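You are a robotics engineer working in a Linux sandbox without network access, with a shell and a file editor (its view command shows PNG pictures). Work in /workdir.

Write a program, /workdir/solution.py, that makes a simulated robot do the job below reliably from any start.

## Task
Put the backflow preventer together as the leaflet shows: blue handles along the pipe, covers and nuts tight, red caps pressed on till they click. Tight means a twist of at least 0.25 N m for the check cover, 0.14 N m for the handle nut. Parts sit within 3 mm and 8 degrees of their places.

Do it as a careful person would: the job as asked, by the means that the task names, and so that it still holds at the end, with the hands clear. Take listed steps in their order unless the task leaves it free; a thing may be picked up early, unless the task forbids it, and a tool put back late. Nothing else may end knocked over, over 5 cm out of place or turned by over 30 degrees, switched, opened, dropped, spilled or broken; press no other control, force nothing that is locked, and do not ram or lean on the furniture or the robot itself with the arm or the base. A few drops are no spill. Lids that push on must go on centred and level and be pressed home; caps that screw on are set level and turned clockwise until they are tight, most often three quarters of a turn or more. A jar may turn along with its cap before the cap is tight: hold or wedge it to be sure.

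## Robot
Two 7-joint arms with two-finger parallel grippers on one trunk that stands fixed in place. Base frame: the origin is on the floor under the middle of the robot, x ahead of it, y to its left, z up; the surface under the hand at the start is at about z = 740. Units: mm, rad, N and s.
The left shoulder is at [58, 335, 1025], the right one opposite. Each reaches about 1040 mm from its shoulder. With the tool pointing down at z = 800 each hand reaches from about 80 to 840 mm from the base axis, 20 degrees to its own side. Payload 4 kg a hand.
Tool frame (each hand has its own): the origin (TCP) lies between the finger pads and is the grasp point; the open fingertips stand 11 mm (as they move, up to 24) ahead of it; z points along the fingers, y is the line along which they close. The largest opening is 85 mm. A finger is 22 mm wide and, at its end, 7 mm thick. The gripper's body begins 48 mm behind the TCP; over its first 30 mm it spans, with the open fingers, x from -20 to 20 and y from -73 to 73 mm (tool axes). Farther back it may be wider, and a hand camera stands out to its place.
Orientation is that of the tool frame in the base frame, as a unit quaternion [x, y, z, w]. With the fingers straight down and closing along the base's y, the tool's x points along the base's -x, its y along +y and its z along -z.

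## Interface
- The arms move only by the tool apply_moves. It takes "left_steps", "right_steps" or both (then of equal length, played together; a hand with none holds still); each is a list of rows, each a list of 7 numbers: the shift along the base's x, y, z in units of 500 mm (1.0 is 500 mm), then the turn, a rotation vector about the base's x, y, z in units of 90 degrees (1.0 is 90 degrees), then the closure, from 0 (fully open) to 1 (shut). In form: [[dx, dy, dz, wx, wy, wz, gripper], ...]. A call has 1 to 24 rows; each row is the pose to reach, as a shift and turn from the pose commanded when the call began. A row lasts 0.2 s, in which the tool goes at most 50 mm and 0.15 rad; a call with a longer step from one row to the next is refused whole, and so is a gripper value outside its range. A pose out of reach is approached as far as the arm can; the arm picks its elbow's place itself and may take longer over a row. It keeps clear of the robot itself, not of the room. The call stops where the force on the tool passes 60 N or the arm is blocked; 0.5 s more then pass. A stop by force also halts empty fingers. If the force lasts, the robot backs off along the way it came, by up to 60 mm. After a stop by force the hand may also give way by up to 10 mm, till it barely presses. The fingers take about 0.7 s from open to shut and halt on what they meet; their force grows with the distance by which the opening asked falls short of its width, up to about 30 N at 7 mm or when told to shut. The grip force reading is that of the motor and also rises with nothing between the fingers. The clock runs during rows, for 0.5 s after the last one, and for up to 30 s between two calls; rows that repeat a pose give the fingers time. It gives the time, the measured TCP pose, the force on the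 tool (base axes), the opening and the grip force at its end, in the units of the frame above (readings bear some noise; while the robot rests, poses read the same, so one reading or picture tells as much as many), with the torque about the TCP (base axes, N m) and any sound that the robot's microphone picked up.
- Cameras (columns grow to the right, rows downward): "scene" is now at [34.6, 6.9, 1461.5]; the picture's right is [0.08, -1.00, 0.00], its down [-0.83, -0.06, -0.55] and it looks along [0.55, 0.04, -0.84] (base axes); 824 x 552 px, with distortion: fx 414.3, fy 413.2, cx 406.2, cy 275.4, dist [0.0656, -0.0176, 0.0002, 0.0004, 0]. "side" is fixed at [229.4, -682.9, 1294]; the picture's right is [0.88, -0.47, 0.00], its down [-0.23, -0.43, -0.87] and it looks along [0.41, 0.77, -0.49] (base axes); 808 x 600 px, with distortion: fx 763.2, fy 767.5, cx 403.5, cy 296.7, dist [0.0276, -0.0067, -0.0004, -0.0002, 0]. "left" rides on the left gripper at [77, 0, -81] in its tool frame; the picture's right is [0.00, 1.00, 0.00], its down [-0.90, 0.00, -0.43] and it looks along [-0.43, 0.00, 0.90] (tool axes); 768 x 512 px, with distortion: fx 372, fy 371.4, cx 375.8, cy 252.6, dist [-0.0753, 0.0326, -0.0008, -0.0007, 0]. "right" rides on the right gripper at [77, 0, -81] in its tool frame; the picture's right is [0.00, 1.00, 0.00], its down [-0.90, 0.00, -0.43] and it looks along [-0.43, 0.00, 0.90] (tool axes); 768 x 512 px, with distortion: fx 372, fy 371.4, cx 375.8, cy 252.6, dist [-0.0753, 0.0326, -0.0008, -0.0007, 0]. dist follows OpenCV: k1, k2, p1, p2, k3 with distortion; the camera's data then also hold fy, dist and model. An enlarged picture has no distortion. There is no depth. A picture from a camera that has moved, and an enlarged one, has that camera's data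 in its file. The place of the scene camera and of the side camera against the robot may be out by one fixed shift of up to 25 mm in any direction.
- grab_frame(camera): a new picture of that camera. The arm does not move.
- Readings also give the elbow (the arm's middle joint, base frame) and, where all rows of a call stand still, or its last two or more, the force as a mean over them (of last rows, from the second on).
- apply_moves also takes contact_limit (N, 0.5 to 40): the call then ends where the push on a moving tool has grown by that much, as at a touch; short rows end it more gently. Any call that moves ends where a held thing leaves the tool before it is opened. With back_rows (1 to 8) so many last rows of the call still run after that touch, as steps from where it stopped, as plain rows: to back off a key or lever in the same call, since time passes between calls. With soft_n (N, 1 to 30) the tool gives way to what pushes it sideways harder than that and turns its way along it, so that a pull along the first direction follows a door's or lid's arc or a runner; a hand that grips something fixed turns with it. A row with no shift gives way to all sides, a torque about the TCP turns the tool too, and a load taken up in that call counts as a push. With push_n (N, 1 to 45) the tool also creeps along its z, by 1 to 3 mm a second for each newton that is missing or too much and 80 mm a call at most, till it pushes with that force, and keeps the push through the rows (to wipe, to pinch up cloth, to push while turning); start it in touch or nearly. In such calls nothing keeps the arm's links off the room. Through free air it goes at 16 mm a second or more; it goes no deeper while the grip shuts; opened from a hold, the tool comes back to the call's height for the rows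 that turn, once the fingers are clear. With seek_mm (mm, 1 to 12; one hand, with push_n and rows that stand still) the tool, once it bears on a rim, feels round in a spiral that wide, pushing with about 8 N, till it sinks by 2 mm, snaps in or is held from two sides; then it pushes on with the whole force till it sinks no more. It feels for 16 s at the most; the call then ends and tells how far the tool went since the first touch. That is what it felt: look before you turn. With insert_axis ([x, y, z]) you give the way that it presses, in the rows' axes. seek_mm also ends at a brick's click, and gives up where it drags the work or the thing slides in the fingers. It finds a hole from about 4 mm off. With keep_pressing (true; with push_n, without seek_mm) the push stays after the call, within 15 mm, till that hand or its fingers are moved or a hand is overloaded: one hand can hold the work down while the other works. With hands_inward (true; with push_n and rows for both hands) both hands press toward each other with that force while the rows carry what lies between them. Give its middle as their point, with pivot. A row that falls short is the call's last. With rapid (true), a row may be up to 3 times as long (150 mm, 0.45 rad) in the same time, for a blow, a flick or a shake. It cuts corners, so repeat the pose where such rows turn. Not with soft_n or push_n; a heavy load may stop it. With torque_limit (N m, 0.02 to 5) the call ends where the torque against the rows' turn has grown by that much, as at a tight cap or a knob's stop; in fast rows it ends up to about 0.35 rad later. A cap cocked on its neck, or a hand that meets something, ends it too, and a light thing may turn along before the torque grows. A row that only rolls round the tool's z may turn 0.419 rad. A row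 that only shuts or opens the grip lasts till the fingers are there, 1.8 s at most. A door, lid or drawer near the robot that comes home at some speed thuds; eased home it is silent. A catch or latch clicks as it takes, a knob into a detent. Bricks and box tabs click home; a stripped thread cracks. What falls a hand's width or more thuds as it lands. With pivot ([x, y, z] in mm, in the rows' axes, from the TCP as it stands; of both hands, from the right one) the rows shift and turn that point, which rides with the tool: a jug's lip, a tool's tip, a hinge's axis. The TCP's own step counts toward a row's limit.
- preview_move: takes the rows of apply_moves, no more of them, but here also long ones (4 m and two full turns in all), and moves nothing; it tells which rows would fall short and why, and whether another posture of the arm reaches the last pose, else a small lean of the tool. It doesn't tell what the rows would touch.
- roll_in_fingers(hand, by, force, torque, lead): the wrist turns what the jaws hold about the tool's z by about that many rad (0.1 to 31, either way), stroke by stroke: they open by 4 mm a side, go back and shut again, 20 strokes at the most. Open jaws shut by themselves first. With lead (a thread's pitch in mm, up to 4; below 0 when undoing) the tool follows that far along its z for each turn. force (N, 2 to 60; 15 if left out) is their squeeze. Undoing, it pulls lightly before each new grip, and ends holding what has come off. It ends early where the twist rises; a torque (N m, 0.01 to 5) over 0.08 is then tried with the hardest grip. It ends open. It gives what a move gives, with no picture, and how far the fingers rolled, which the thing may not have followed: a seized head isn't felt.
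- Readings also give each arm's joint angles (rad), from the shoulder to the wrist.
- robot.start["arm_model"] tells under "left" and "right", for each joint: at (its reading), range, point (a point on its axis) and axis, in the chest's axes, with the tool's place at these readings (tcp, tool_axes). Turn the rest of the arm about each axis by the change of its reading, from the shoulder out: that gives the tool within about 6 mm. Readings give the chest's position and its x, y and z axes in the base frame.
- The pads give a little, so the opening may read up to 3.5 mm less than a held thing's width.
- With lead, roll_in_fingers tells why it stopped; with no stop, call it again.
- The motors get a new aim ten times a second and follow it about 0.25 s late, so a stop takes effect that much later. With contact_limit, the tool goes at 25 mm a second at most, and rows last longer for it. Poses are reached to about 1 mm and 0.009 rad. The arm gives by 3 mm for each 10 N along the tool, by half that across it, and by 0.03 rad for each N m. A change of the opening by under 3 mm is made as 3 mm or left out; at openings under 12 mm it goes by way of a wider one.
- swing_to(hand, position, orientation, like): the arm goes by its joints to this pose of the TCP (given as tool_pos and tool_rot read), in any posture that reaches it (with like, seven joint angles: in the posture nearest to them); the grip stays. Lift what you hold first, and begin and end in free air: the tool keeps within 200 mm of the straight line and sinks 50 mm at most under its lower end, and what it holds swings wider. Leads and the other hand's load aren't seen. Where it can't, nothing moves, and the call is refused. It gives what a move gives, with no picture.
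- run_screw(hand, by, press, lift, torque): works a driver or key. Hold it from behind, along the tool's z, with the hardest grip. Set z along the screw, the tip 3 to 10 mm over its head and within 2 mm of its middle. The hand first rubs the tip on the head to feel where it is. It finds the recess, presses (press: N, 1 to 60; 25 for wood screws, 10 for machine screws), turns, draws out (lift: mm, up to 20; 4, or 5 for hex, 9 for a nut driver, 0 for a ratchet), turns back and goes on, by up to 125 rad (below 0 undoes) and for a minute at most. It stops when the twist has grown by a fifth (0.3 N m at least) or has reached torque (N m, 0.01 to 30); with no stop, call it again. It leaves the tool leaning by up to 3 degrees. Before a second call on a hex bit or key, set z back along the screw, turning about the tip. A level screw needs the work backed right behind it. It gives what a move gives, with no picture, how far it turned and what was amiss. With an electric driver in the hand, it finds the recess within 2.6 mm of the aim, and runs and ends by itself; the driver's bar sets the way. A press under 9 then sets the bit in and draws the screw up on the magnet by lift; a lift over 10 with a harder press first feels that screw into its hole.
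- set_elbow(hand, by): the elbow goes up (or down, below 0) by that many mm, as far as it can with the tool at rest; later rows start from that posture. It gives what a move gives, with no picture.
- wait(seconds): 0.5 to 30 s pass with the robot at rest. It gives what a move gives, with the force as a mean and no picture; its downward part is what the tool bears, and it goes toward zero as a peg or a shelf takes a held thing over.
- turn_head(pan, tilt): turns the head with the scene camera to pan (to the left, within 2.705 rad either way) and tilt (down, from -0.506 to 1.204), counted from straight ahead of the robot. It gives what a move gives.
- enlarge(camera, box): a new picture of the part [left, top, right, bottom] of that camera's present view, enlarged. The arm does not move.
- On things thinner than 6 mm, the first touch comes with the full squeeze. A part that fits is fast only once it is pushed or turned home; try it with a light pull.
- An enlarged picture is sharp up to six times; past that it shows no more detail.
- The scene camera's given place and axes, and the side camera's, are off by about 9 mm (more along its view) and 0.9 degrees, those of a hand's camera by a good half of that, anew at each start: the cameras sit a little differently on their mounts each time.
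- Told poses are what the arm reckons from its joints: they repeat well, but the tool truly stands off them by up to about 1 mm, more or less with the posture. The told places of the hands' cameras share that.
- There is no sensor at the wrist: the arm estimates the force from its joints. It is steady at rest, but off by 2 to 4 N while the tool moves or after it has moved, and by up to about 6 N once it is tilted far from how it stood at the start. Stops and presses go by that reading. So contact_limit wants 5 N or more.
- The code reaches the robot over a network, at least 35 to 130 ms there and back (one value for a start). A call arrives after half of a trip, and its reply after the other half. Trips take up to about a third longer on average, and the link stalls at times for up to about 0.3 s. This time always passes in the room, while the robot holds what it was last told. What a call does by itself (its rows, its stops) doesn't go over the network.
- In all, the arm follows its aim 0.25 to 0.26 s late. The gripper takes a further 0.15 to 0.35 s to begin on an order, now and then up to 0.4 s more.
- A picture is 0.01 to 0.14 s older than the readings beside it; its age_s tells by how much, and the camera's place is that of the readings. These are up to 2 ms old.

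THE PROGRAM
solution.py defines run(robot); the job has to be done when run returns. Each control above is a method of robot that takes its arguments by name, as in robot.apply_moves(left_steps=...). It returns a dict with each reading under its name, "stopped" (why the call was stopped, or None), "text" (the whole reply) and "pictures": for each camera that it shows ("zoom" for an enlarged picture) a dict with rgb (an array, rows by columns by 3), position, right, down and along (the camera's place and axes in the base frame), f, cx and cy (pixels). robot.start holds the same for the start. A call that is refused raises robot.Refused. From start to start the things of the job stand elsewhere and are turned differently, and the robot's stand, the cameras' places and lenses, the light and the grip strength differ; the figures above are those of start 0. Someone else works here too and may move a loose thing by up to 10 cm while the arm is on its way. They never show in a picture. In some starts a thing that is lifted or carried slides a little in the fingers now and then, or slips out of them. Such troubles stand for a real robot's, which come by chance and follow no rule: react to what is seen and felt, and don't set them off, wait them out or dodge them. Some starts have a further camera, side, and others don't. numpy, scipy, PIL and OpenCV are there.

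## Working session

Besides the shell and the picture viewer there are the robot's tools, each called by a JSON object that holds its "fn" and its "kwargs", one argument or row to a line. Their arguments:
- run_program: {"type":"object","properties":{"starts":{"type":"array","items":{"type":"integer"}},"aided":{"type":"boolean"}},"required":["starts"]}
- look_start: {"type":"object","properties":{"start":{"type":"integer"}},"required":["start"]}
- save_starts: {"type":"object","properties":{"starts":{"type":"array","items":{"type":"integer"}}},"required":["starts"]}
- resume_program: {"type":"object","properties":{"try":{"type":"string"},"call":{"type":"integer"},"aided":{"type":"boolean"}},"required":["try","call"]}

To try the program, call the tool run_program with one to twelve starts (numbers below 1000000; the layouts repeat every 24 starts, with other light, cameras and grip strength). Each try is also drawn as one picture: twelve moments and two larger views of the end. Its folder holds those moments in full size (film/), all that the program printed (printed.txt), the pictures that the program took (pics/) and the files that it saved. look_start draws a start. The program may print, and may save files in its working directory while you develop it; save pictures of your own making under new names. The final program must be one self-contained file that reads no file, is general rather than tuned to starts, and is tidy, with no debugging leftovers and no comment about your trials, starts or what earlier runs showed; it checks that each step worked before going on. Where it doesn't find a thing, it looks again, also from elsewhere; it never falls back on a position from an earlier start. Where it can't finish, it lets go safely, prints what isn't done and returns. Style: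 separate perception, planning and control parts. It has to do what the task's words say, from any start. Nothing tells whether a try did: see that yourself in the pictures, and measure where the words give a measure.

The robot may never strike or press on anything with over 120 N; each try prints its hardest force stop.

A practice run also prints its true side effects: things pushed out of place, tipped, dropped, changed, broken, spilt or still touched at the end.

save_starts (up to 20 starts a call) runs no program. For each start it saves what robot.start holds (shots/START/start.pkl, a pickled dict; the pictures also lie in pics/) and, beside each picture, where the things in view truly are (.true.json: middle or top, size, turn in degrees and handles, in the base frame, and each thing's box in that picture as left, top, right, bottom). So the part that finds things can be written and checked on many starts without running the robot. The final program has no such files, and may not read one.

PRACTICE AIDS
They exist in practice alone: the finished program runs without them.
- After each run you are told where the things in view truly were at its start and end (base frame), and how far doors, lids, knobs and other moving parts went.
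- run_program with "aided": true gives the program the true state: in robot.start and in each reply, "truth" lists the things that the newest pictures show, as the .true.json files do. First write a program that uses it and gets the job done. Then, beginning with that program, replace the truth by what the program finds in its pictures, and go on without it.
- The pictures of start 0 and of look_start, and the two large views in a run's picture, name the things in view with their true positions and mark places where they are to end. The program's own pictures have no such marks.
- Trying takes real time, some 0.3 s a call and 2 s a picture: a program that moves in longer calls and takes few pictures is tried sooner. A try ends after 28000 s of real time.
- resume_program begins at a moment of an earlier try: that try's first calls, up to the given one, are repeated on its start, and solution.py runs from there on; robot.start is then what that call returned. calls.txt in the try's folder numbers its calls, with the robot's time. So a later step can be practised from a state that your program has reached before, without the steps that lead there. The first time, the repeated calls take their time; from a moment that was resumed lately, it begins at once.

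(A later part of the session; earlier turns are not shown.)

```bash
cd /workdir && wc -l src/*.py && cat src/00_dev.py src/10_geometry.py src/20_parts.py
```

```text
    24 src/00_dev.py
   200 src/10_geometry.py
   155 src/20_parts.py
   235 src/30_vision.py
   315 src/32_find.py
   135 src/34_measure.py
    97 src/40_arm.py
   368 src/42_plan.py
   166 src/60_hand.py
   153 src/62_look.py
   234 src/64_handle.py
   157 src/66_job.py
  2239 total
import time, pickle, json, sys
LOG=[]; TAG=['']
def say(*a): print(*a,file=open('say.txt','a'))
def note(**k): LOG[-1].setdefault('fits',[]).append(k)
import numpy as np
np.set_printoptions(precision=2, suppress=True, linewidth=200)
def trace(link,control,arguments,reply):
    link.n=getattr(link,'n',0)+1
    r=link.readings
    if control in ('grab_frame','enlarge'): return
    hs=[h for h in ('left','right') if h+'_steps' in arguments or arguments.get('hand')==h]
    extra=[l[:330].replace('the force on the tool changed by as much as was asked; the commanded pose now lies on the row\'s line, as far along as the tool got','TOUCH') for l in reply['text'].split('\n') if not l.startswith(('left_','right_','chest','head pan','time')) and 'joints allow' not in l]
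    opt=' '.join('%s=%s'%(k[:7],len(v) if k.endswith('steps') else (np.round(v,2).tolist() if not isinstance(v,(str,bool)) else v)) for k,v in arguments.items())
    say('  .%d'%link.n,r['time'],control[:5].replace('apply',''),opt,*['%s F%s T%s o%s/%s q%s'%(r[h+'_tool_pos'],r[h+'_wrist_force'],r[h+'_torque'][2],r[h+'_opening'],r[h+'_finger_force'],[round(r[h+'_joint angles'][k],1) for k in (2,5,6)]) for h in hs or (['left','right'] if control=='wait' else [])],*extra)
def keep(hand,pic,box):
    pic={k:v for k,v in pic.items() if k!='truth'}; pic['rgb']=cv2.imencode('.jpg',np.asarray(pic['rgb'])[...,::-1],[1,97,cv2.IMWRITE_JPEG_SAMPLING_FACTOR,cv2.IMWRITE_JPEG_SAMPLING_FACTOR_444])[1]
    h=hand.side
    LOG.append(dict(n=hand.link.n,tag=TAG[0],cam=h,box=box,pic=pic,mount=hand.mount,tint=hand.tint,state={k:v for k,v in hand.link.readings.items() if k.startswith(h)}))
def save(): pickle.dump(LOG,open('log.pkl','wb'))
SKIP=(); GO_ON=True; T0=time.time()
def report(part,body,place):
    l=inverse(body)@part.pose
    say('  at place',part.kind.name,l[:3,3]-[*place,part.kind.home],'tilt %.1f yaw %.0f match %.2f'%(np.degrees(angle_between(l[:3,2],UP)),np.degrees(heading(l[:3,0])),part.match),'HOME' if sits_home(part,body,place) else 'no')
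    note(what='place',kind=part.kind.name,pose=part.pose)
import contextlib
import itertools
import re
from dataclasses import dataclass
from functools import cached_property, lru_cache

import cv2
import numpy as np
from scipy import ndimage
from scipy.spatial.transform import Rotation

# ======================================================================================
# Geometry. Lengths are in mm, angles in rad; a pose is a 4 x 4 matrix.
# ======================================================================================

X, Y, UP = np.eye(3)


def unit(v):
    return v / np.maximum(np.linalg.norm(v, axis=-1, keepdims=True), 1e-12)


def length(v):
    return float(np.linalg.norm(v))


def turn(rotvec):
    return cv2.Rodrigues(np.asarray(rotvec, float))[0]


def rotvec_of(rot):
    return Rotation.from_matrix(rot).as_rotvec()


def angle_between(a, b):
    return float(np.arctan2(length(np.cross(a, b)), np.dot(a, b)))


def swing(a, b):
    """The shortest rotation that takes direction a to direction b."""
    axis = np.cross(a, b)
    if length(axis) < 1e-9:
        axis = np.cross(a, X if abs(a[0]) < 0.9 else Y)
    return turn(unit(axis) * angle_between(a, b))


def wrap(angle, period=2 * np.pi):
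    return (angle + period / 2) % period - period / 2


def heading(v):
    return float(np.arctan2(v[1], v[0]))


def level(angle):
    """The horizontal direction with this heading."""
    return np.array([np.cos(angle), np.sin(angle), 0.0])


def pose(position=(0, 0, 0), rot=np.eye(3)):
    matrix = np.eye(4)
    matrix[:3, :3], matrix[:3, 3] = rot, position
    return matrix


def inverse(p):
    return pose(-p[:3, :3].T @ p[:3, 3], p[:3, :3].T)


def apply(p, points):
    return np.asarray(points, float) @ p[:3, :3].T + p[:3, 3]


def shifted(p, by):
    return pose(p[:3, 3] + by, p[:3, :3])


def nudged(p, step):
    """The pose shifted by step[:3] and turned about its own origin by step[3:], in outer axes."""
    return pose(p[:3, 3] + step[:3], turn(step[3:]) @ p[:3, :3])


def apart(a, b):
    """A distance between two poses, in which a turn by 0.1 rad counts as 14 mm."""
    return length((a - b) * (100, 100, 100, 1))


def rise(value, start, end):
    """Goes from 0 at start to 1 at end, in either direction."""
    return np.clip((value - start) / (end - start), 0, 1)


def sphere(step):
    """Directions about this angle apart, in rings from straight up to straight down."""
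    return np.array([np.sin(tilt) * level(around) + np.cos(tilt) * UP
                     for tilt in np.linspace(0, np.pi, round(np.pi / step) + 1)
                     for around in np.linspace(0, 2 * np.pi, max(round(2 * np.pi * np.sin(tilt) / step), 1), False)])


class Shape:
    """A solid made of convex four-sided faces, which can tell the edges that a camera sees of it."""

    def __init__(self, vertices, faces):
        self.vertices, self.faces = np.asarray(vertices, float), np.asarray(faces)
        corner = self.vertices[self.faces]
        self.areas = np.cross(corner[:, 2] - corner[:, 0], corner[:, 3] - corner[:, 1]) / 2
        self.normals = unit(self.areas)
        ends = np.sort(np.stack([self.faces, np.roll(self.faces, -1, 1)], -1).reshape(-1, 2), 1)
        order = np.lexsort(ends.T)
        paired = np.flatnonzero((ends[order[1:]] == ends[order[:-1]]).all(1))
        self.edges = ends[order[paired]]
        self.sides = np.stack([order[paired], order[paired + 1]], 1) // 4
        self.crease = (self.normals[self.sides[:, 0]] * self.normals[self.sides[:, 1]]).sum(1) < 0.88

    def __add__(self, other):
        return Shape(np.vstack([self.vertices, other.vertices]),
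                     np.vstack([self.faces, other.faces + len(self.vertices)]))

    def at(self, position=(0, 0, 0), rot=np.eye(3)):
        return Shape(self.vertices @ rot.T + position, self.faces)

    def facing(self, eye):
        return ((eye - self.vertices[self.faces[:, 0]]) * self.normals).sum(1) > 0

    def hides(self, eye, points):
        """Which of the points lie behind the shape, seen from the eye."""
        front = self.facing(eye)
        corner = self.vertices[self.faces[front]] - eye
        normals, rays = self.normals[front], (points - eye).T.astype(np.float32)
        hidden = normals.astype(np.float32) @ rays < (normals * corner[:, 0]).sum(1)[:, None] - 0.05
        for k in range(4):
            hidden &= np.cross(corner[:, k], corner[:, (k + 1) % 4]).astype(np.float32) @ rays <= 0
        return hidden.any(0)

    def outline(self, eye, spacing):
        """Points along the creases and contours in sight, spaced by an angle of view.

        Gives each point's edge and its share of the way along that edge."""
        front = self.facing(eye)[self.sides]
        shown = np.flatnonzero((front[:, 0] != front[:, 1]) | (self.crease & front.any(1)))
        ends = unit(self.vertices[self.edges[shown]] - eye)
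        span = np.linalg.norm(ends[:, 1] - ends[:, 0], axis=1)
        total = np.cumsum(span)
        along = np.arange(spacing / 2, total[-1], spacing)
        index = np.searchsorted(total, along)
        edge, share = shown[index], 1 - (total[index] - along) / span[index]
        seen = ~self.hides(eye, self.on_edges(edge, share)[0])
        return edge[seen], share[seen]

    def on_edges(self, edge, share):
        a, b = self.vertices[self.edges[edge, 0]], self.vertices[self.edges[edge, 1]]
        return a + (b - a) * share[:, None], unit(b - a)

    def surface(self, eye, count):
        """So many points spread over the surface in sight."""
        corner, chance = self.vertices[self.faces], np.random.default_rng(0)
        seen = np.maximum((self.areas * unit(eye - corner[:, 0])).sum(1), 0)
        points = (corner[chance.choice(len(seen), 3 * count, p=seen / seen.sum())]
                  * chance.dirichlet(np.ones(4), 3 * count)[..., None]).sum(1)
        return np.resize(points[~self.hides(eye, points)], (count, 3))


def skin(rings):
    """The solid bounded by a closed series of rings of points. A ring of like points is a pole."""
    rings = np.asarray(rings, float)
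    ring = np.arange(rings.size // 3).reshape(rings.shape[:2])
    pole = np.ptp(rings, axis=1).max(1) < 1e-9
    ring[pole] = ring[pole, :1]
    upper = np.roll(ring, -1, 0)
    faces = np.stack([ring, np.roll(ring, -1, 1), np.roll(upper, -1, 1), upper], -1)
    return Shape(rings.reshape(-1, 3), faces[~(pole & np.roll(pole, -1))].reshape(-1, 4))


def circle(radius, height, sides, phase=0.0):
    return [radius * level(phase + 2 * np.pi * k / sides) + height * UP for k in range(sides)]


def lathe(profile, sides=24, phase=0.0):
    """The solid swept by a closed (radius, height) profile that runs outward at the bottom."""
    return skin([circle(radius, height, sides, phase) for radius, height in profile])


def rod(radius, bottom, top, sides=24, phase=0.0, chamfer=0.0):
    crown = [(radius, top - chamfer), (radius - chamfer, top)] if chamfer else [(radius, top)]
    return lathe([(0, bottom), (radius, bottom), *crown, (0, top)], sides, phase)


def hexagon(flats, bottom, top, phase=0.0):
    return rod(flats / np.sqrt(3), bottom, top, 6, phase)


def block(low, high):
    return Shape(list(itertools.product(*zip(low, high))),
                 [(0, 1, 3, 2), (4, 6, 7, 5), (0, 4, 5, 1), (2, 3, 7, 6), (0, 2, 6, 4), (1, 5, 7, 3)])


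def slab(corners, half):
    """The solid between x = -half and x = half over four (y, z) corners, given counterclockwise."""
    a, b, c, d = corners
    return Shape([(x, *corner) for x in (-half, half) for corner in (a, d, b, c)], block(-UP, UP).faces)


# ======================================================================================
# The things of the job. A part's frame has its origin under its middle and z along its axis.
# The body's frame has its origin under the plate, x along the pipe and the cocks toward -y.
# ======================================================================================

TABLE, BOARD, CLOTH, TALL = 740.0, 749.0, 800.0, 960.0
CHAMBERS, STEMS = [(-42, 0), (42, 0)], [(-128, 0), (128, 0)]
COCKS = [(-86, -40), (0, -40), (86, -40)]


def pipework_shape():
    shape = rod(16, -110, 110).at((0, 0, 42), turn(Y * np.pi / 2))
    for x, y in CHAMBERS:
        shape += lathe([(0, 21), (16, 21.5), (19.5, 24), (22, 28), (23, 33), (23, 83.1), (19.55, 83.1),
                        (18.35, 81.9), (18.35, 61.1), (0, 61.1)], 40).at((x, y, 0))
    for x, y in STEMS:
        shape += (rod(9.9, 45, 67.8) + rod(5.55, 67, 77.5, 4, np.pi / 4) + rod(4, 77, 89, 16, chamfer=1)).at((x, y, 0))
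        valve = hexagon(33, 100.3, 112.7, np.pi / 6) + hexagon(33, 143.3, 155.7, np.pi / 6) + rod(18.55, 82, 94)
        valve += lathe([(0, 112), (16.2, 112), (18, 118), (19, 124), (19, 132), (18, 138), (16.2, 144), (0, 144)])
        shape += valve.at((0, 0, 42), turn(Y * np.sign(x) * np.pi / 2))
    for x, y in COCKS:
        shape += (hexagon(14.8, 35.3, 56, np.pi / 6) + rod(4.8, 55, 66, 16, chamfer=1)).at((x, y, 0))
        shape += rod(5.9, 5, 38, 12).at((x, 0, 42.1), turn(X * np.pi / 2))
    return shape


def handle_shape():
    def ring(quarter, z):
        half = quarter + [(-x, y) for x, y in quarter[::-1]]
        return [(side * x, side * y, z) for side in (1, -1) for x, y in half]
    rim = [(28.6, 3.7), (28.1, 5.6), (26.6, 7.0), (24.6, 7.6), (9.8, 8.8)]
    hole = [(4.35, 1), (4.35, 2), (4.35, 3), (4.35, 4.35), (2, 4.35)]
    return skin([ring(hole, 0), ring(rim, 0), ring(rim, 11), ring(hole, 11)])


def nut_shape():
    def ring(z):
        return [6.55 / np.cos(wrap(a, np.pi / 3)) * level(a) + z * UP for a in np.arange(24) * np.pi / 12]
    return skin([circle(4.3, 0, 24), ring(0), ring(6.4), circle(4.3, 6.4, 24)])


def wire_points(turns):
    """Points on the spring's wire, about the spring's middle, so many turns from the wire's middle."""
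    heights = np.interp(turns, (-4, -3.08, 3.08, 4), (-16, -15.25, 15.25, 16))
    return np.stack([6.8 * np.cos(2 * np.pi * turns), 6.8 * np.sin(2 * np.pi * turns), heights], -1)


FITTINGS = pipework_shape() + block((-55, -56.9, 9), (55, -42.8, 10.2))
BODY = FITTINGS + block((-159.7, -59.4, 0), (159.7, 59.4, 10))


@dataclass(frozen=True)
class Hold:
    """A way to take a part between the pads, across its axis."""
    width: float
    heights: tuple                  # points of the axis to go for, the best first
    lines: tuple = tuple(range(0, 360, 15))     # headings of the closing line, in degrees
    floor: float = -np.inf          # the pads must stay above this height
    squeeze: float = 8.0            # by how much less than the width the fingers are asked to open
    pitch: float = np.radians(75)   # the part can be fitted with the tool this far off its axis; never if negative


@dataclass(eq=False)
class Kind:
    """A kind of part. Heights are those of its underside in the body's frame."""
    name: str
    shape: Shape
    places: list
    entry: float                    # where it begins to engage
    rest: float                     # where it comes to by a light push
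    home: float                     # where it sits at the end
    snag: float                     # stopped this far above its rest, it has not gone in
    slack: float                    # it may be let go this far above its rest
    holds: list
    spin: float = 0.0               # the turn about its axis after which it looks the same; 0 if round
    two_way: bool = False           # the same either way up
    tight: float = 0.0              # the twist in N m that it must be screwed down with
    lead: float = 0.0               # its thread's pitch

    @cached_property
    def middle(self):
        return self.shape.vertices[:, 2].max() / 2 * UP

    @cached_property
    def radius(self):
        return np.linalg.norm(self.shape.vertices - self.middle, axis=1).max()


FLATS, CORNERS = tuple(range(0, 360, 60)), tuple(range(30, 360, 60))
CAP = Kind("cap", lathe([(0, 11), (5.1, 11), (5.1, 1), (6.1, 0), (8.4, 0), (8.4, 14.8), (7.1, 16), (0, 16)]),
           COCKS, entry=66, rest=56.9, home=55.6, snag=4, slack=3, holds=[Hold(16.8, (11, 8, 14))])
SEAT = Kind("seat", lathe([(8.9, 0), (16.6, 0), (18, 1.4), (18, 30.9), (15.9, 30.9), (14.9, 29.9), (14.9, 4.9),
                           (9.9, 4.9), (8.9, 3.9)], 36),
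            CHAMBERS, entry=83.1, rest=61.1, home=61.1, snag=5, slack=9, holds=[Hold(36, (27, 16), pitch=0.7)])
POPPET = Kind("poppet", lathe([(0, 0), (7, 0), (8.4, 1.5), (8.4, 5.3), (13.4, 5.3), (14.4, 6.3), (14.4, 10.1),
                               (4.5, 12), (4.5, 45.4), (3.3, 46.6), (0, 46.6)], 32),
              CHAMBERS, entry=92, rest=61.5, home=61.5, snag=3, slack=7, holds=[Hold(9, (39, 31), floor=15, pitch=1.6)])
SPRING = Kind("spring", lathe([(6, 0), (7.7, 0), (7.7, 33), (6, 33)]), CHAMBERS, entry=108, rest=72.5, home=72.5,
              snag=6, slack=12, two_way=True, holds=[Hold(15.5, (28, 22), squeeze=3.5)])
GASKET = Kind("gasket", lathe([(18.3, 0), (22.6, 0), (22.6, 3.9), (18.3, 3.9)], 36), CHAMBERS, entry=108, rest=90,
              home=83.1, snag=5, slack=4, two_way=True, holds=[Hold(45.2, (3.1,), squeeze=27, pitch=-1)])
COVER = Kind("cover", lathe([(0, 18), (23.4, 18), (23.4, 0), (27, 0), (27, 17), (20.2, 21.5), (13, 25), (0, 25)], 36)
             + hexagon(31.4, 21, 38.4, np.pi / 6),
             CHAMBERS, entry=104, rest=79.3, home=75, snag=3.3, slack=0, spin=np.pi / 3, tight=0.25, lead=1.5,
             holds=[Hold(31.4, (34,), FLATS, floor=26, pitch=0.09), Hold(54, (9,), pitch=-1)])
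HANDLE = Kind("handle", handle_shape(), STEMS, entry=89, rest=67.8, home=67.8, snag=5, slack=2, spin=np.pi,
              two_way=True, holds=[Hold(17.6, (7,), (90, 270), pitch=0.6), Hold(57.2, (5.5,), (0, 180), pitch=-1)])
NUT = Kind("nut", nut_shape(), STEMS, entry=89, rest=86.3, home=78.8, snag=2.2, slack=0, spin=np.pi / 3, two_way=True,
           tight=0.14, lead=1.25, holds=[Hold(13.1, (3.2,), FLATS, floor=1, pitch=0.09),
                                         Hold(13.1, (3.2,), FLATS, pitch=-1), Hold(15, (3.2,), CORNERS, pitch=-1)])
WALL_PINCH = Hold(8.8, (), squeeze=6.8)
LEAFLET = [CAP, SEAT, POPPET, SPRING, GASKET, COVER, HANDLE, NUT]


@dataclass(eq=False)
class Part:
    kind: Kind
    pose: np.ndarray
    match: float = 1.0

    @property
    def middle(self):
        return apply(self.pose, self.kind.middle)

    @property
    def tilt(self):
        return angle_between(self.pose[:3, 2], UP)

    @property
    def foot(self):
        return apply(self.pose, self.kind.shape.vertices)[:, 2].min()

    @property
    def solid(self):
        return self.kind.shape, self.pose

    def flipped(self):
        """The same solid, for a part that is the same either way up."""
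        return Part(self.kind, self.pose @ pose(2 * self.kind.middle, turn(np.pi * X)), self.match)


def fingertip(opening):
    """How far the fingertips stand ahead of the TCP."""
    return float(np.interp(opening, (0, 17, 29, 42, 59, 72, 85), (24.1, 24.3, 23.7, 22.1, 19.1, 15.5, 11.0)))


def fingers_shape(opening):
    """Both fingers with their links in the tool's frame, a little larger than they are."""
    gap, tip = opening / 2, fingertip(opening)
    finger = block((-11.5, gap - 0.4, tip - 38), (11.5, gap + 8, tip + 0.5))
    finger += slab([(gap + 1, tip - 48), (gap + 17, tip - 48), (gap + 14, tip - 1), (gap + 1, tip - 1)], 9)
    finger += slab([(max(gap - 9, 0), -64), (78, -64), (gap + 38, tip - 48), (gap + 1, tip - 41)], 17)
    return finger + finger.at(rot=turn(np.pi * UP))
```

```bash
cd /workdir && cat src/42_plan.py
```

```text
# ======================================================================================
# Planning: routes, viewpoints, grips, and where to set a part down
# ======================================================================================

def box_points(low, high, step):
    """Points on the faces of a box."""
    points = np.array(list(itertools.product(*(np.linspace(a, b, int(np.ceil((b - a) / step)) + 1)
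                                               for a, b in zip(low, high)))))
    return points[((points == low) | (points == high)).any(1)]


@lru_cache(None)
def finger_points(opening):
    gap, tip = opening / 2, fingertip(opening)
    finger = np.vstack([box_points((-11, gap, tip - 14), (11, gap + 7.5, tip), 4),
                        box_points((-11, gap, tip - 44), (11, gap + 15, tip - 14), 8),
                        box_points((-18, gap, -48), (18, min(gap + 38, 73), tip - 44), 12)])
    return np.vstack([finger, finger * (1, -1, 1)])


HAND_POINTS = np.vstack([box_points(low, high, 16) for low, high in (
    ((-20, -73, -78), (20, 73, -48)), ((-40, -45, -160), (45, 45, -78)), ((45, -22, -120), (105, 22, -68)),
    ((-45, -47, -190), (78, 47, -158)), ((-45, -45, -340), (45, 45, -190)))])


class Terrain:
    """A map of heights, which tells how far points stay above it."""

    def __init__(self, heights, solids=()):
        self.heights = heights.copy()
        for shape, where in solids:
            stamp(self.heights, shape, where)
        self.widened = lru_cache(None)(lambda by: cv2.dilate(self.heights, disc(by)))

    def gap(self, where, points, aside=0):
        points = apply(where, points)
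        return float((points[:, 2] - self.widened(aside)[cells(points)]).min())


class Scene:
    """What is known of the table: the ground, the body, the parts on it, and the loose ones."""

    def __init__(self):
        self.ground, self.body = None, None
        self.fitted = {}            # (kind, place): the part's pose in the body's frame
        self.loose, self.dismissed, self.pegs = [], [], []

    def assembly(self, without=None):
        return [(BODY, self.body)] + [(key[0].shape, self.body @ where)
                                      for key, where in self.fitted.items() if key != without]

    def terrain(self, without=None):
        if self.ground is None:
            return Terrain(np.full(MAP_SHAPE, TALL - 30, np.float32))
        pegs = [peg for peg in self.pegs if without is None or length((peg[1][:3, 3] - without.middle)[:2]) > 20]
        loose = [part.solid for part in self.loose if part is not without]
        return Terrain(self.ground.heights, self.assembly() + pegs + loose)

    def free_places(self, kind):
        return [place for place in kind.places if (kind, place) not in self.fitted]

    def parts(self, kind):
        return [part for part in self.loose if part.kind is kind]


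def route(reach, terrain, points, start, goal, twist):
    """Poses from start to goal, like a string pulled taut over what these points of the tool would touch."""
    way = [start, *map(reach.pulled_in, between(start, goal, 17, 0.06, reach.laps(start, goal, twist))[:-1]), goal]
    for _ in range(2):
        heights = np.array([min(p[2, 3] + max(25 - terrain.gap(p, points, 12), 0), TALL + 70) for p in way])
        for _ in range(len(way) ** 2):
            heights[1:-1] = np.maximum(heights[1:-1], (heights[:-2] + heights[2:]) / 2)
        way = [reach.pulled_in(shifted(p, (z - p[2, 3]) * UP)) if z > p[2, 3] + 1 else p for p, z in zip(way, heights)]
    way = way[:-1:2] + way[-1:]
    return way[way[0] is start:] + ([] if way[-1] is goal else [way[-1], goal])


def viewpoint(target, azimuth, elevation, distance):
    """The tool's pose from which the camera sees the target a little above the middle of its picture."""
    rot = turn(azimuth * UP) @ turn((np.pi / 2 - CAMERA_PITCH - elevation) * Y) @ DOWN
    return pose(target - rot @ apply(CAMERA_MOUNT, distance * unit(np.array([0, -0.1, 1]))), rot)


def viewpoints(reach, terrain, target, count, twist, used=()):
    """So many poses to look at the target from, unlike each other and unlike the views used so far."""
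    options = []
    for azimuth, elevation, distance in itertools.product(range(0, 360, 20), (40, 52, 64.5, 77), (190, 250, 320)):
        tool = viewpoint(target, np.radians(azimuth), np.radians(elevation), distance)
        strain = reach.strain(tool)
        if strain < np.inf and terrain.gap(tool, np.vstack([HAND_POINTS, finger_points(60)]), 12) > 20:
            sight = apply(tool, CAMERA_MOUNT[:3, 3]) - target
            hidden = terrain.gap(pose(target), np.outer(np.linspace(0.2, 1, 25), sight)) < 0
            options.append((strain / 6 + distance / 80 + ((elevation - 60) / 25) ** 2 + 3 * hidden
                            + 0.15 * abs(reach.twist(tool) - twist), unit(sight), tool))
    sights, chosen = [unit(view.eye - target) for view in used], []
    for _ in range(count if options else 0):
        _, sight, tool = min(options, key=lambda option: option[0] + sum(
            4 * np.exp(-(angle_between(option[1], other) / 0.5) ** 2) for other in sights))
        sights.append(sight)
        chosen.append(tool)
    chosen.sort(key=reach.twist)
    return chosen[::-1] if chosen and 2 * twist > reach.twist(chosen[0]) + reach.twist(chosen[-1]) else chosen


def survey_poses(side, round_number):
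    """Poses high over one side of the table. Each round looks from other places."""
    shift = np.array([(0, 0), (-25, 70), (20, -60)][round_number % 3])
    rows = (230, 500) if side == "left" else (-30, -310)
    stops = [(420, 5), (560, 20), (720, 28)]
    return [pose((*(shift + (x, y)).clip((410, -400), (720, 520)), 1010), tool_rot(np.pi, -np.radians(lean) * Y))
            for y, order in zip(rows, (1, -1)) for x, lean in stops[::order]]


def parking_pose(side):
    return pose((400, 470 if side == "left" else -450, 1000), tool_rot(np.pi))


# ---- Bringing the body within reach

def reach_margin(reaches, body):
    """How well the body's places can be reached from above: each by some hand, and each pair by one hand each."""
    spare = {place: [reach.spare(pose(apply(body, (*place, 150)), DOWN)) for reach in reaches]
             for place in COCKS + CHAMBERS + STEMS}
    shared = min(max(min(spare[a][0], spare[b][1]), min(spare[a][1], spare[b][0])) for a, b in (CHAMBERS, STEMS))
    return 3 * min(min(map(max, spare.values())), 25) + min(shared, 25)


def plan_slide(reaches, scene):
    """The shift of the body over bare table that best brings it within reach."""
    footprint = np.zeros(MAP_SHAPE, np.float32)
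    stamp(footprint, block((-174, -74, 0), (174, 74, 1)), scene.body)
    room = depth_in(closed(scene.ground.bare | (footprint > 0), 2) > 0)
    rim = apply(scene.body, box_points((-160, -60, 0), (160, 60, 1), 8))
    best = (reach_margin(reaches, scene.body) + 35, np.zeros(3))
    for shift in itertools.product(range(-280, 41, 10), range(-200, 201, 10), [0.0]):
        shift = np.array(shift)
        gaps = room[cells(rim + np.linspace(0, 1, 20)[:, None, None] * shift)].min(1)
        if gaps.min() >= min(gaps[0], 10) - 1:
            score = reach_margin(reaches, shifted(scene.body, shift)) + min(gaps[-1], 30) / 2 - 0.15 * length(shift)
            best = max(best, (score, shift), key=lambda pair: pair[0])
    return best[1]


def slide_grip(reach, body, shift):
    """The cost and the tool's pose for dragging the body with a finger in each chamber."""
    middle, options = apply(body, (0, 0, 83)), []
    for lean, side in itertools.product((0, 0.1, 0.2), (1, -1)):
        tool = pose(middle, tool_rot(heading(body[:3, 0]) + side * np.pi / 2,
                                     lean * level(reach.azimuth(middle) - np.pi / 2)))
        options.append((reach.strain(tool, tool @ pose(-42 * UP), shifted(tool, shift)) + 80 * lean, tool))
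    return min(options, key=lambda option: option[0])


# ---- Taking a part to its place

def assign(reaches, scene, kind, baffled):
    """Which loose part of this kind to take next, with which arm, and to which place.

    baffled lists the arms that have found no way to take a part, each with where that part was."""
    def effort(part, place, reach):
        at_part = reach.spare(pose(part.middle + 70 * UP, DOWN))
        at_place = reach.spare(pose(apply(scene.body, (*place, kind.entry + 56)), DOWN))
        return (max(20 - at_part, 0) * (0.3 if at_part > -130 else 3) + 0.3 * max(25 - at_place, 0)
                + 60 * (at_place < 0) + 0.01 * length(part.middle - reach.shoulder)
                + sum(150 for arm, point in baffled if arm is reach and length(point - part.middle) < 15))

    def best_arm(part, place):
        return min((effort(part, place, reach), arm) for arm, reach in enumerate(reaches))

    parts = scene.parts(kind)
    pairs = min((list(zip(parts, places)) for places in itertools.permutations(scene.free_places(kind))),
                key=lambda pairs: sum(best_arm(*pair)[0] for pair in pairs))
    part, place = min(pairs, key=lambda pair: best_arm(*pair))
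    return part, best_arm(part, place)[1], place


@dataclass(eq=False)
class Grip:
    """A way to take a part. Grips of one family differ only by a turn about the part's axis."""
    part: Part
    hold: Hold
    tool: np.ndarray                # in the part's frame
    opening: float
    family: tuple
    cost: float

    @property
    def pose(self):
        return self.part.pose @ self.tool

    @property
    def approach(self):
        """The pose from which the fingers come straight down on the part."""
        nearest = apply(inverse(self.tool), self.part.kind.shape.vertices)[:, 2].min()
        ahead = 18 if self.hold is WALL_PINCH else fingertip(self.opening) - nearest + 8
        return self.pose @ pose(-ahead * UP)


def aspects(part):
    """The part's equivalent poses that are worth planning with; a round one gets a level y axis."""
    both = [part, part.flipped()] if part.kind.two_way else [part]
    for aspect in both:
        if len(both) == 1 or aspect.tilt < np.radians(110):
            spin = 0 if part.kind.spin or aspect.tilt < 0.01 else heading(aspect.pose[2, :3])
            yield Part(part.kind, aspect.pose @ pose(rot=turn(spin * UP)), part.match)


def on_peg(part):
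    return part.kind in (GASKET, NUT) and part.foot > BOARD + 4


def pad_grips(part):
    """Grips with the part between the pads."""
    for hold in part.kind.holds:
        tip = fingertip(hold.width)
        pad = np.array(list(itertools.product((-11, 11), [0], (tip, tip - 38))))
        for line, pitch in itertools.product(hold.lines, range(-180, 180, 10)):
            rot = tool_rot(np.radians(line - 90)) @ turn(np.radians(pitch) * Y)
            if (part.pose[:3, :3] @ rot)[2, 2] < -np.cos(np.radians(47)):
                for (rank, height), depth in itertools.product(enumerate(hold.heights), (7, 5, 3.5, 2)):
                    tool = pose(height * UP + (depth - tip) * rot[:, 2], rot)
                    if apply(tool, pad)[:, 2].min() > hold.floor:
                        yield Grip(part, hold, tool, hold.width + 10, (id(hold), pitch, height, depth),
                                   3 * rank + 0.8 * (7 - depth) + 0.02 * abs(pitch))


def wall_grips(part):
    """Grips that pinch a ring's wall from within and without. The hand leans outward, to pass the spring later;
    so the outer finger needs room below the ring."""
    roll = np.radians(36 if on_peg(part) else 30)
    for out in map(level, np.radians(np.arange(0, 360, 15))):
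        rot = tool_rot(heading(out) + np.pi / 2, roll * np.cross(UP, out))
        across = out * np.cos(roll) - UP * np.sin(roll)
        tip = 13.7 * out + 0.9 * UP + WALL_PINCH.width / 2 * across
        for side in (0, np.pi):
            yield Grip(part, WALL_PINCH, pose(tip - fingertip(WALL_PINCH.width) * rot[:, 2], rot @ turn(side * UP)),
                       15, (side,), 0.0)


def grips_on(part, tried):
    """All grips on the part. A ring's wall is pinched only while the ring lies level and that has not failed twice."""
    failures = sum(length(old[:3, 3] - part.middle) < 45 for old in tried)
    for aspect in aspects(part):
        if part.kind is GASKET and aspect.tilt < 0.1 and failures % 4 < 2:
            yield from wall_grips(aspect)
        yield from pad_grips(aspect)


def rated(reach, terrain, grips, tried=()):
    """Those of the grips that the arm can take, the best first. Those like one that has failed count for less."""
    possible = []
    for grip in grips:
        tool, fingers = grip.pose, finger_points(grip.opening)
        gap = min(terrain.gap(tool, fingers), terrain.gap(tool, finger_points(grip.hold.width)))
        if gap > -5 and terrain.gap(tool, HAND_POINTS, 6) > 4:
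            grip.cost += (reach.strain(tool, grip.approach, shifted(tool, 25 * UP))
                          + 20 * angle_between(tool[:3, 2], -UP) ** 2
                          + (3 if grip.hold is WALL_PINCH else 15) * max(1.15 - gap, 0)
                          + sum(3 * (terrain.gap(tool, fingers, aside) < min(gap, 0) - 2) for aside in (4, 10))
                          + sum(20 * (abs(old[:3, 1] @ tool[:3, 1]) > 0.9 and old[:3, 2] @ tool[:3, 2] > 0.95)
                                for old in tried if length(old[:3, 3] - tool[:3, 3]) < 40))
            possible.append(grip)
    return sorted((grip for grip in possible if grip.cost < np.inf), key=lambda grip: grip.cost)


@dataclass
class Setting:
    """Where a held part is to be brought, and how far above that it has to be let go."""
    cost: float = np.inf
    target: np.ndarray = None
    drop: float = 0.0
    place: tuple = None             # the place on the body, or None for a spot on the table


def best_setting(reach, terrain, hold, held, targets, slack, rises):
    """The best of these poses to bring a part to, that is held at this pose in the tool's frame."""
    best, grip = Setting(), inverse(held)
    fingers = np.vstack([finger_points(hold.width), finger_points(hold.width + 8)])
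    if hold is WALL_PINCH:
        fingers = fingers[np.hypot(*apply(grip, fingers)[:, :2].T) > 21]
    for target in targets:
        tool = target @ grip
        drop = max(0.8 - terrain.gap(tool, fingers), 4 - terrain.gap(tool, HAND_POINTS, 6), 0)
        if drop <= slack + 0.3:
            cost = (reach.strain(tool, *(shifted(tool, by * UP) for by in rises)) + 1.2 * drop
                    + 20 * angle_between(tool[:3, 2], -UP) ** 2)
            if cost < best.cost:
                best = Setting(cost, target, drop)
    return best


def fitting(reach, terrain, body, kind, place, hold, held):
    """How to fit a held part to its place."""
    if angle_between(held[:3, 2], -UP) > hold.pitch:
        return Setting()
    spins = (0, 180) if kind is HANDLE else range(0, 360, 15)
    targets = [body @ pose((*place, kind.rest), turn(np.radians(spin) * UP)) for spin in spins]
    setting = best_setting(reach, terrain, hold, held, targets, kind.slack, [kind.entry + 6 - kind.rest])
    setting.place = place
    return setting


def table_spots(reaches, scene, terrain):
    """Spots of bare table with room round them, which both arms reach if may be, each with its cost."""
    room = depth_in((closed(scene.ground.bare, 2) > 0) & (terrain.heights <= TABLE))
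    for row, column in np.argwhere(room[::20, ::20] > 35) * 20:
        point = cell_points(row, column, TABLE)
        spare = [reach.spare(pose(point + 90 * UP, DOWN)) for reach in reaches]
        yield 0.2 * max(30 - min(spare), 0) + max(30 - max(spare), 0) + 0.2 * max(80 - room[row, column], 0), point


def ledge_spots(reaches, scene, terrain):
    """Spots where a ring lies over a board's edge, so that its wall can be pinched, each with its cost."""
    board = scene.ground.heights == BOARD
    room = depth_in((closed(scene.ground.bare | board, 6) > 0) & (terrain.heights <= BOARD))
    borne = cv2.filter2D(np.float32(board), -1, disc(22) / disc(22).sum())
    for row, column in np.argwhere((abs(depth_in(board) - 14) <= 1) & (borne > 0.8) & (room > 32))[::10]:
        ring = Part(GASKET, pose(cell_points(row, column, BOARD)))
        costs = [min([grip.cost for grip in rated(reach, terrain, wall_grips(ring))] + [80])
                 for reach in reaches if reach.spare(pose(ring.middle + 70 * UP, DOWN)) > 0]
        if costs:
            yield min(costs) + 0.5 * max(costs) + 0.2 * max(70 - room[row, column], 0), ring.pose[:3, 3]


def free_spots(reaches, arm, scene, terrain, kind, near):
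    """The best spots for this arm to set a part down on, other than where it is."""
    spots = [(cost + 0.01 * length(point - near), point)
             for cost, point in (ledge_spots if kind is GASKET else table_spots)(reaches, scene, terrain)
             if length(point - near) > 30 and reaches[arm].spare(pose(point + 50 * UP, DOWN)) > 0]
    return sorted(spots, key=lambda spot: spot[0])[:12]


def laying_down(reach, terrain, spots, kind, hold, held, tilt, slack=4):
    """How to set a held part on the table with this tilt, so that it can be taken anew."""
    best, line = Setting(), unit(held[1, :3] * (1, 1, 0))
    for rot in [turn(side * tilt * line) for side in ((1, -1) if tilt else (1,))]:
        if (rot @ held[:3, :3].T)[2, 2] > -np.cos(np.radians(76)):
            continue
        lift = -(kind.shape.vertices @ rot[2]).min()
        for cost, point in spots:
            if cost < best.cost:
                targets = [pose(point + lift * UP, turn(np.radians(yaw) * UP) @ rot) for yaw in range(0, 360, 30)]
                setting = best_setting(reach, terrain, hold, held, targets, slack, [25])
                setting.cost += cost
                best = min(best, setting, key=lambda option: option.cost)
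    return best


def plan_transfer(reaches, arm, scene, part, place, tried):
    """The best grip on a part and what to do with it: fit it if may be, else stand it or lay it on the table."""
    reach, terrain = reaches[arm], scene.terrain(without=part)
    grips = rated(reach, terrain, grips_on(part, tried), tried)
    spots = lru_cache(None)(lambda: free_spots(reaches, arm, scene, terrain, part.kind, part.middle))
    ways = [(0, lambda grip: fitting(reach, terrain, scene.body, part.kind, place, grip.hold, inverse(grip.tool)))]
    for extra, tilt in ((50, 0), (120, np.pi / 2)):
        ways.append((extra, lambda grip, tilt=tilt: laying_down(reach, terrain, spots(), part.kind, grip.hold,
                                                                inverse(grip.tool), tilt)))
    best = (np.inf, None, None)
    for extra, way in ways:
        settings = {}
        for grip in itertools.takewhile(lambda grip: grip.cost + extra < best[0], grips):
            if grip.family not in settings:
                settings[grip.family] = way(grip)
            if grip.cost + extra + settings[grip.family].cost < best[0]:
                best = (grip.cost + extra + settings[grip.family].cost, grip, way)
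    return best[1], best[2] and best[2](best[1])
```

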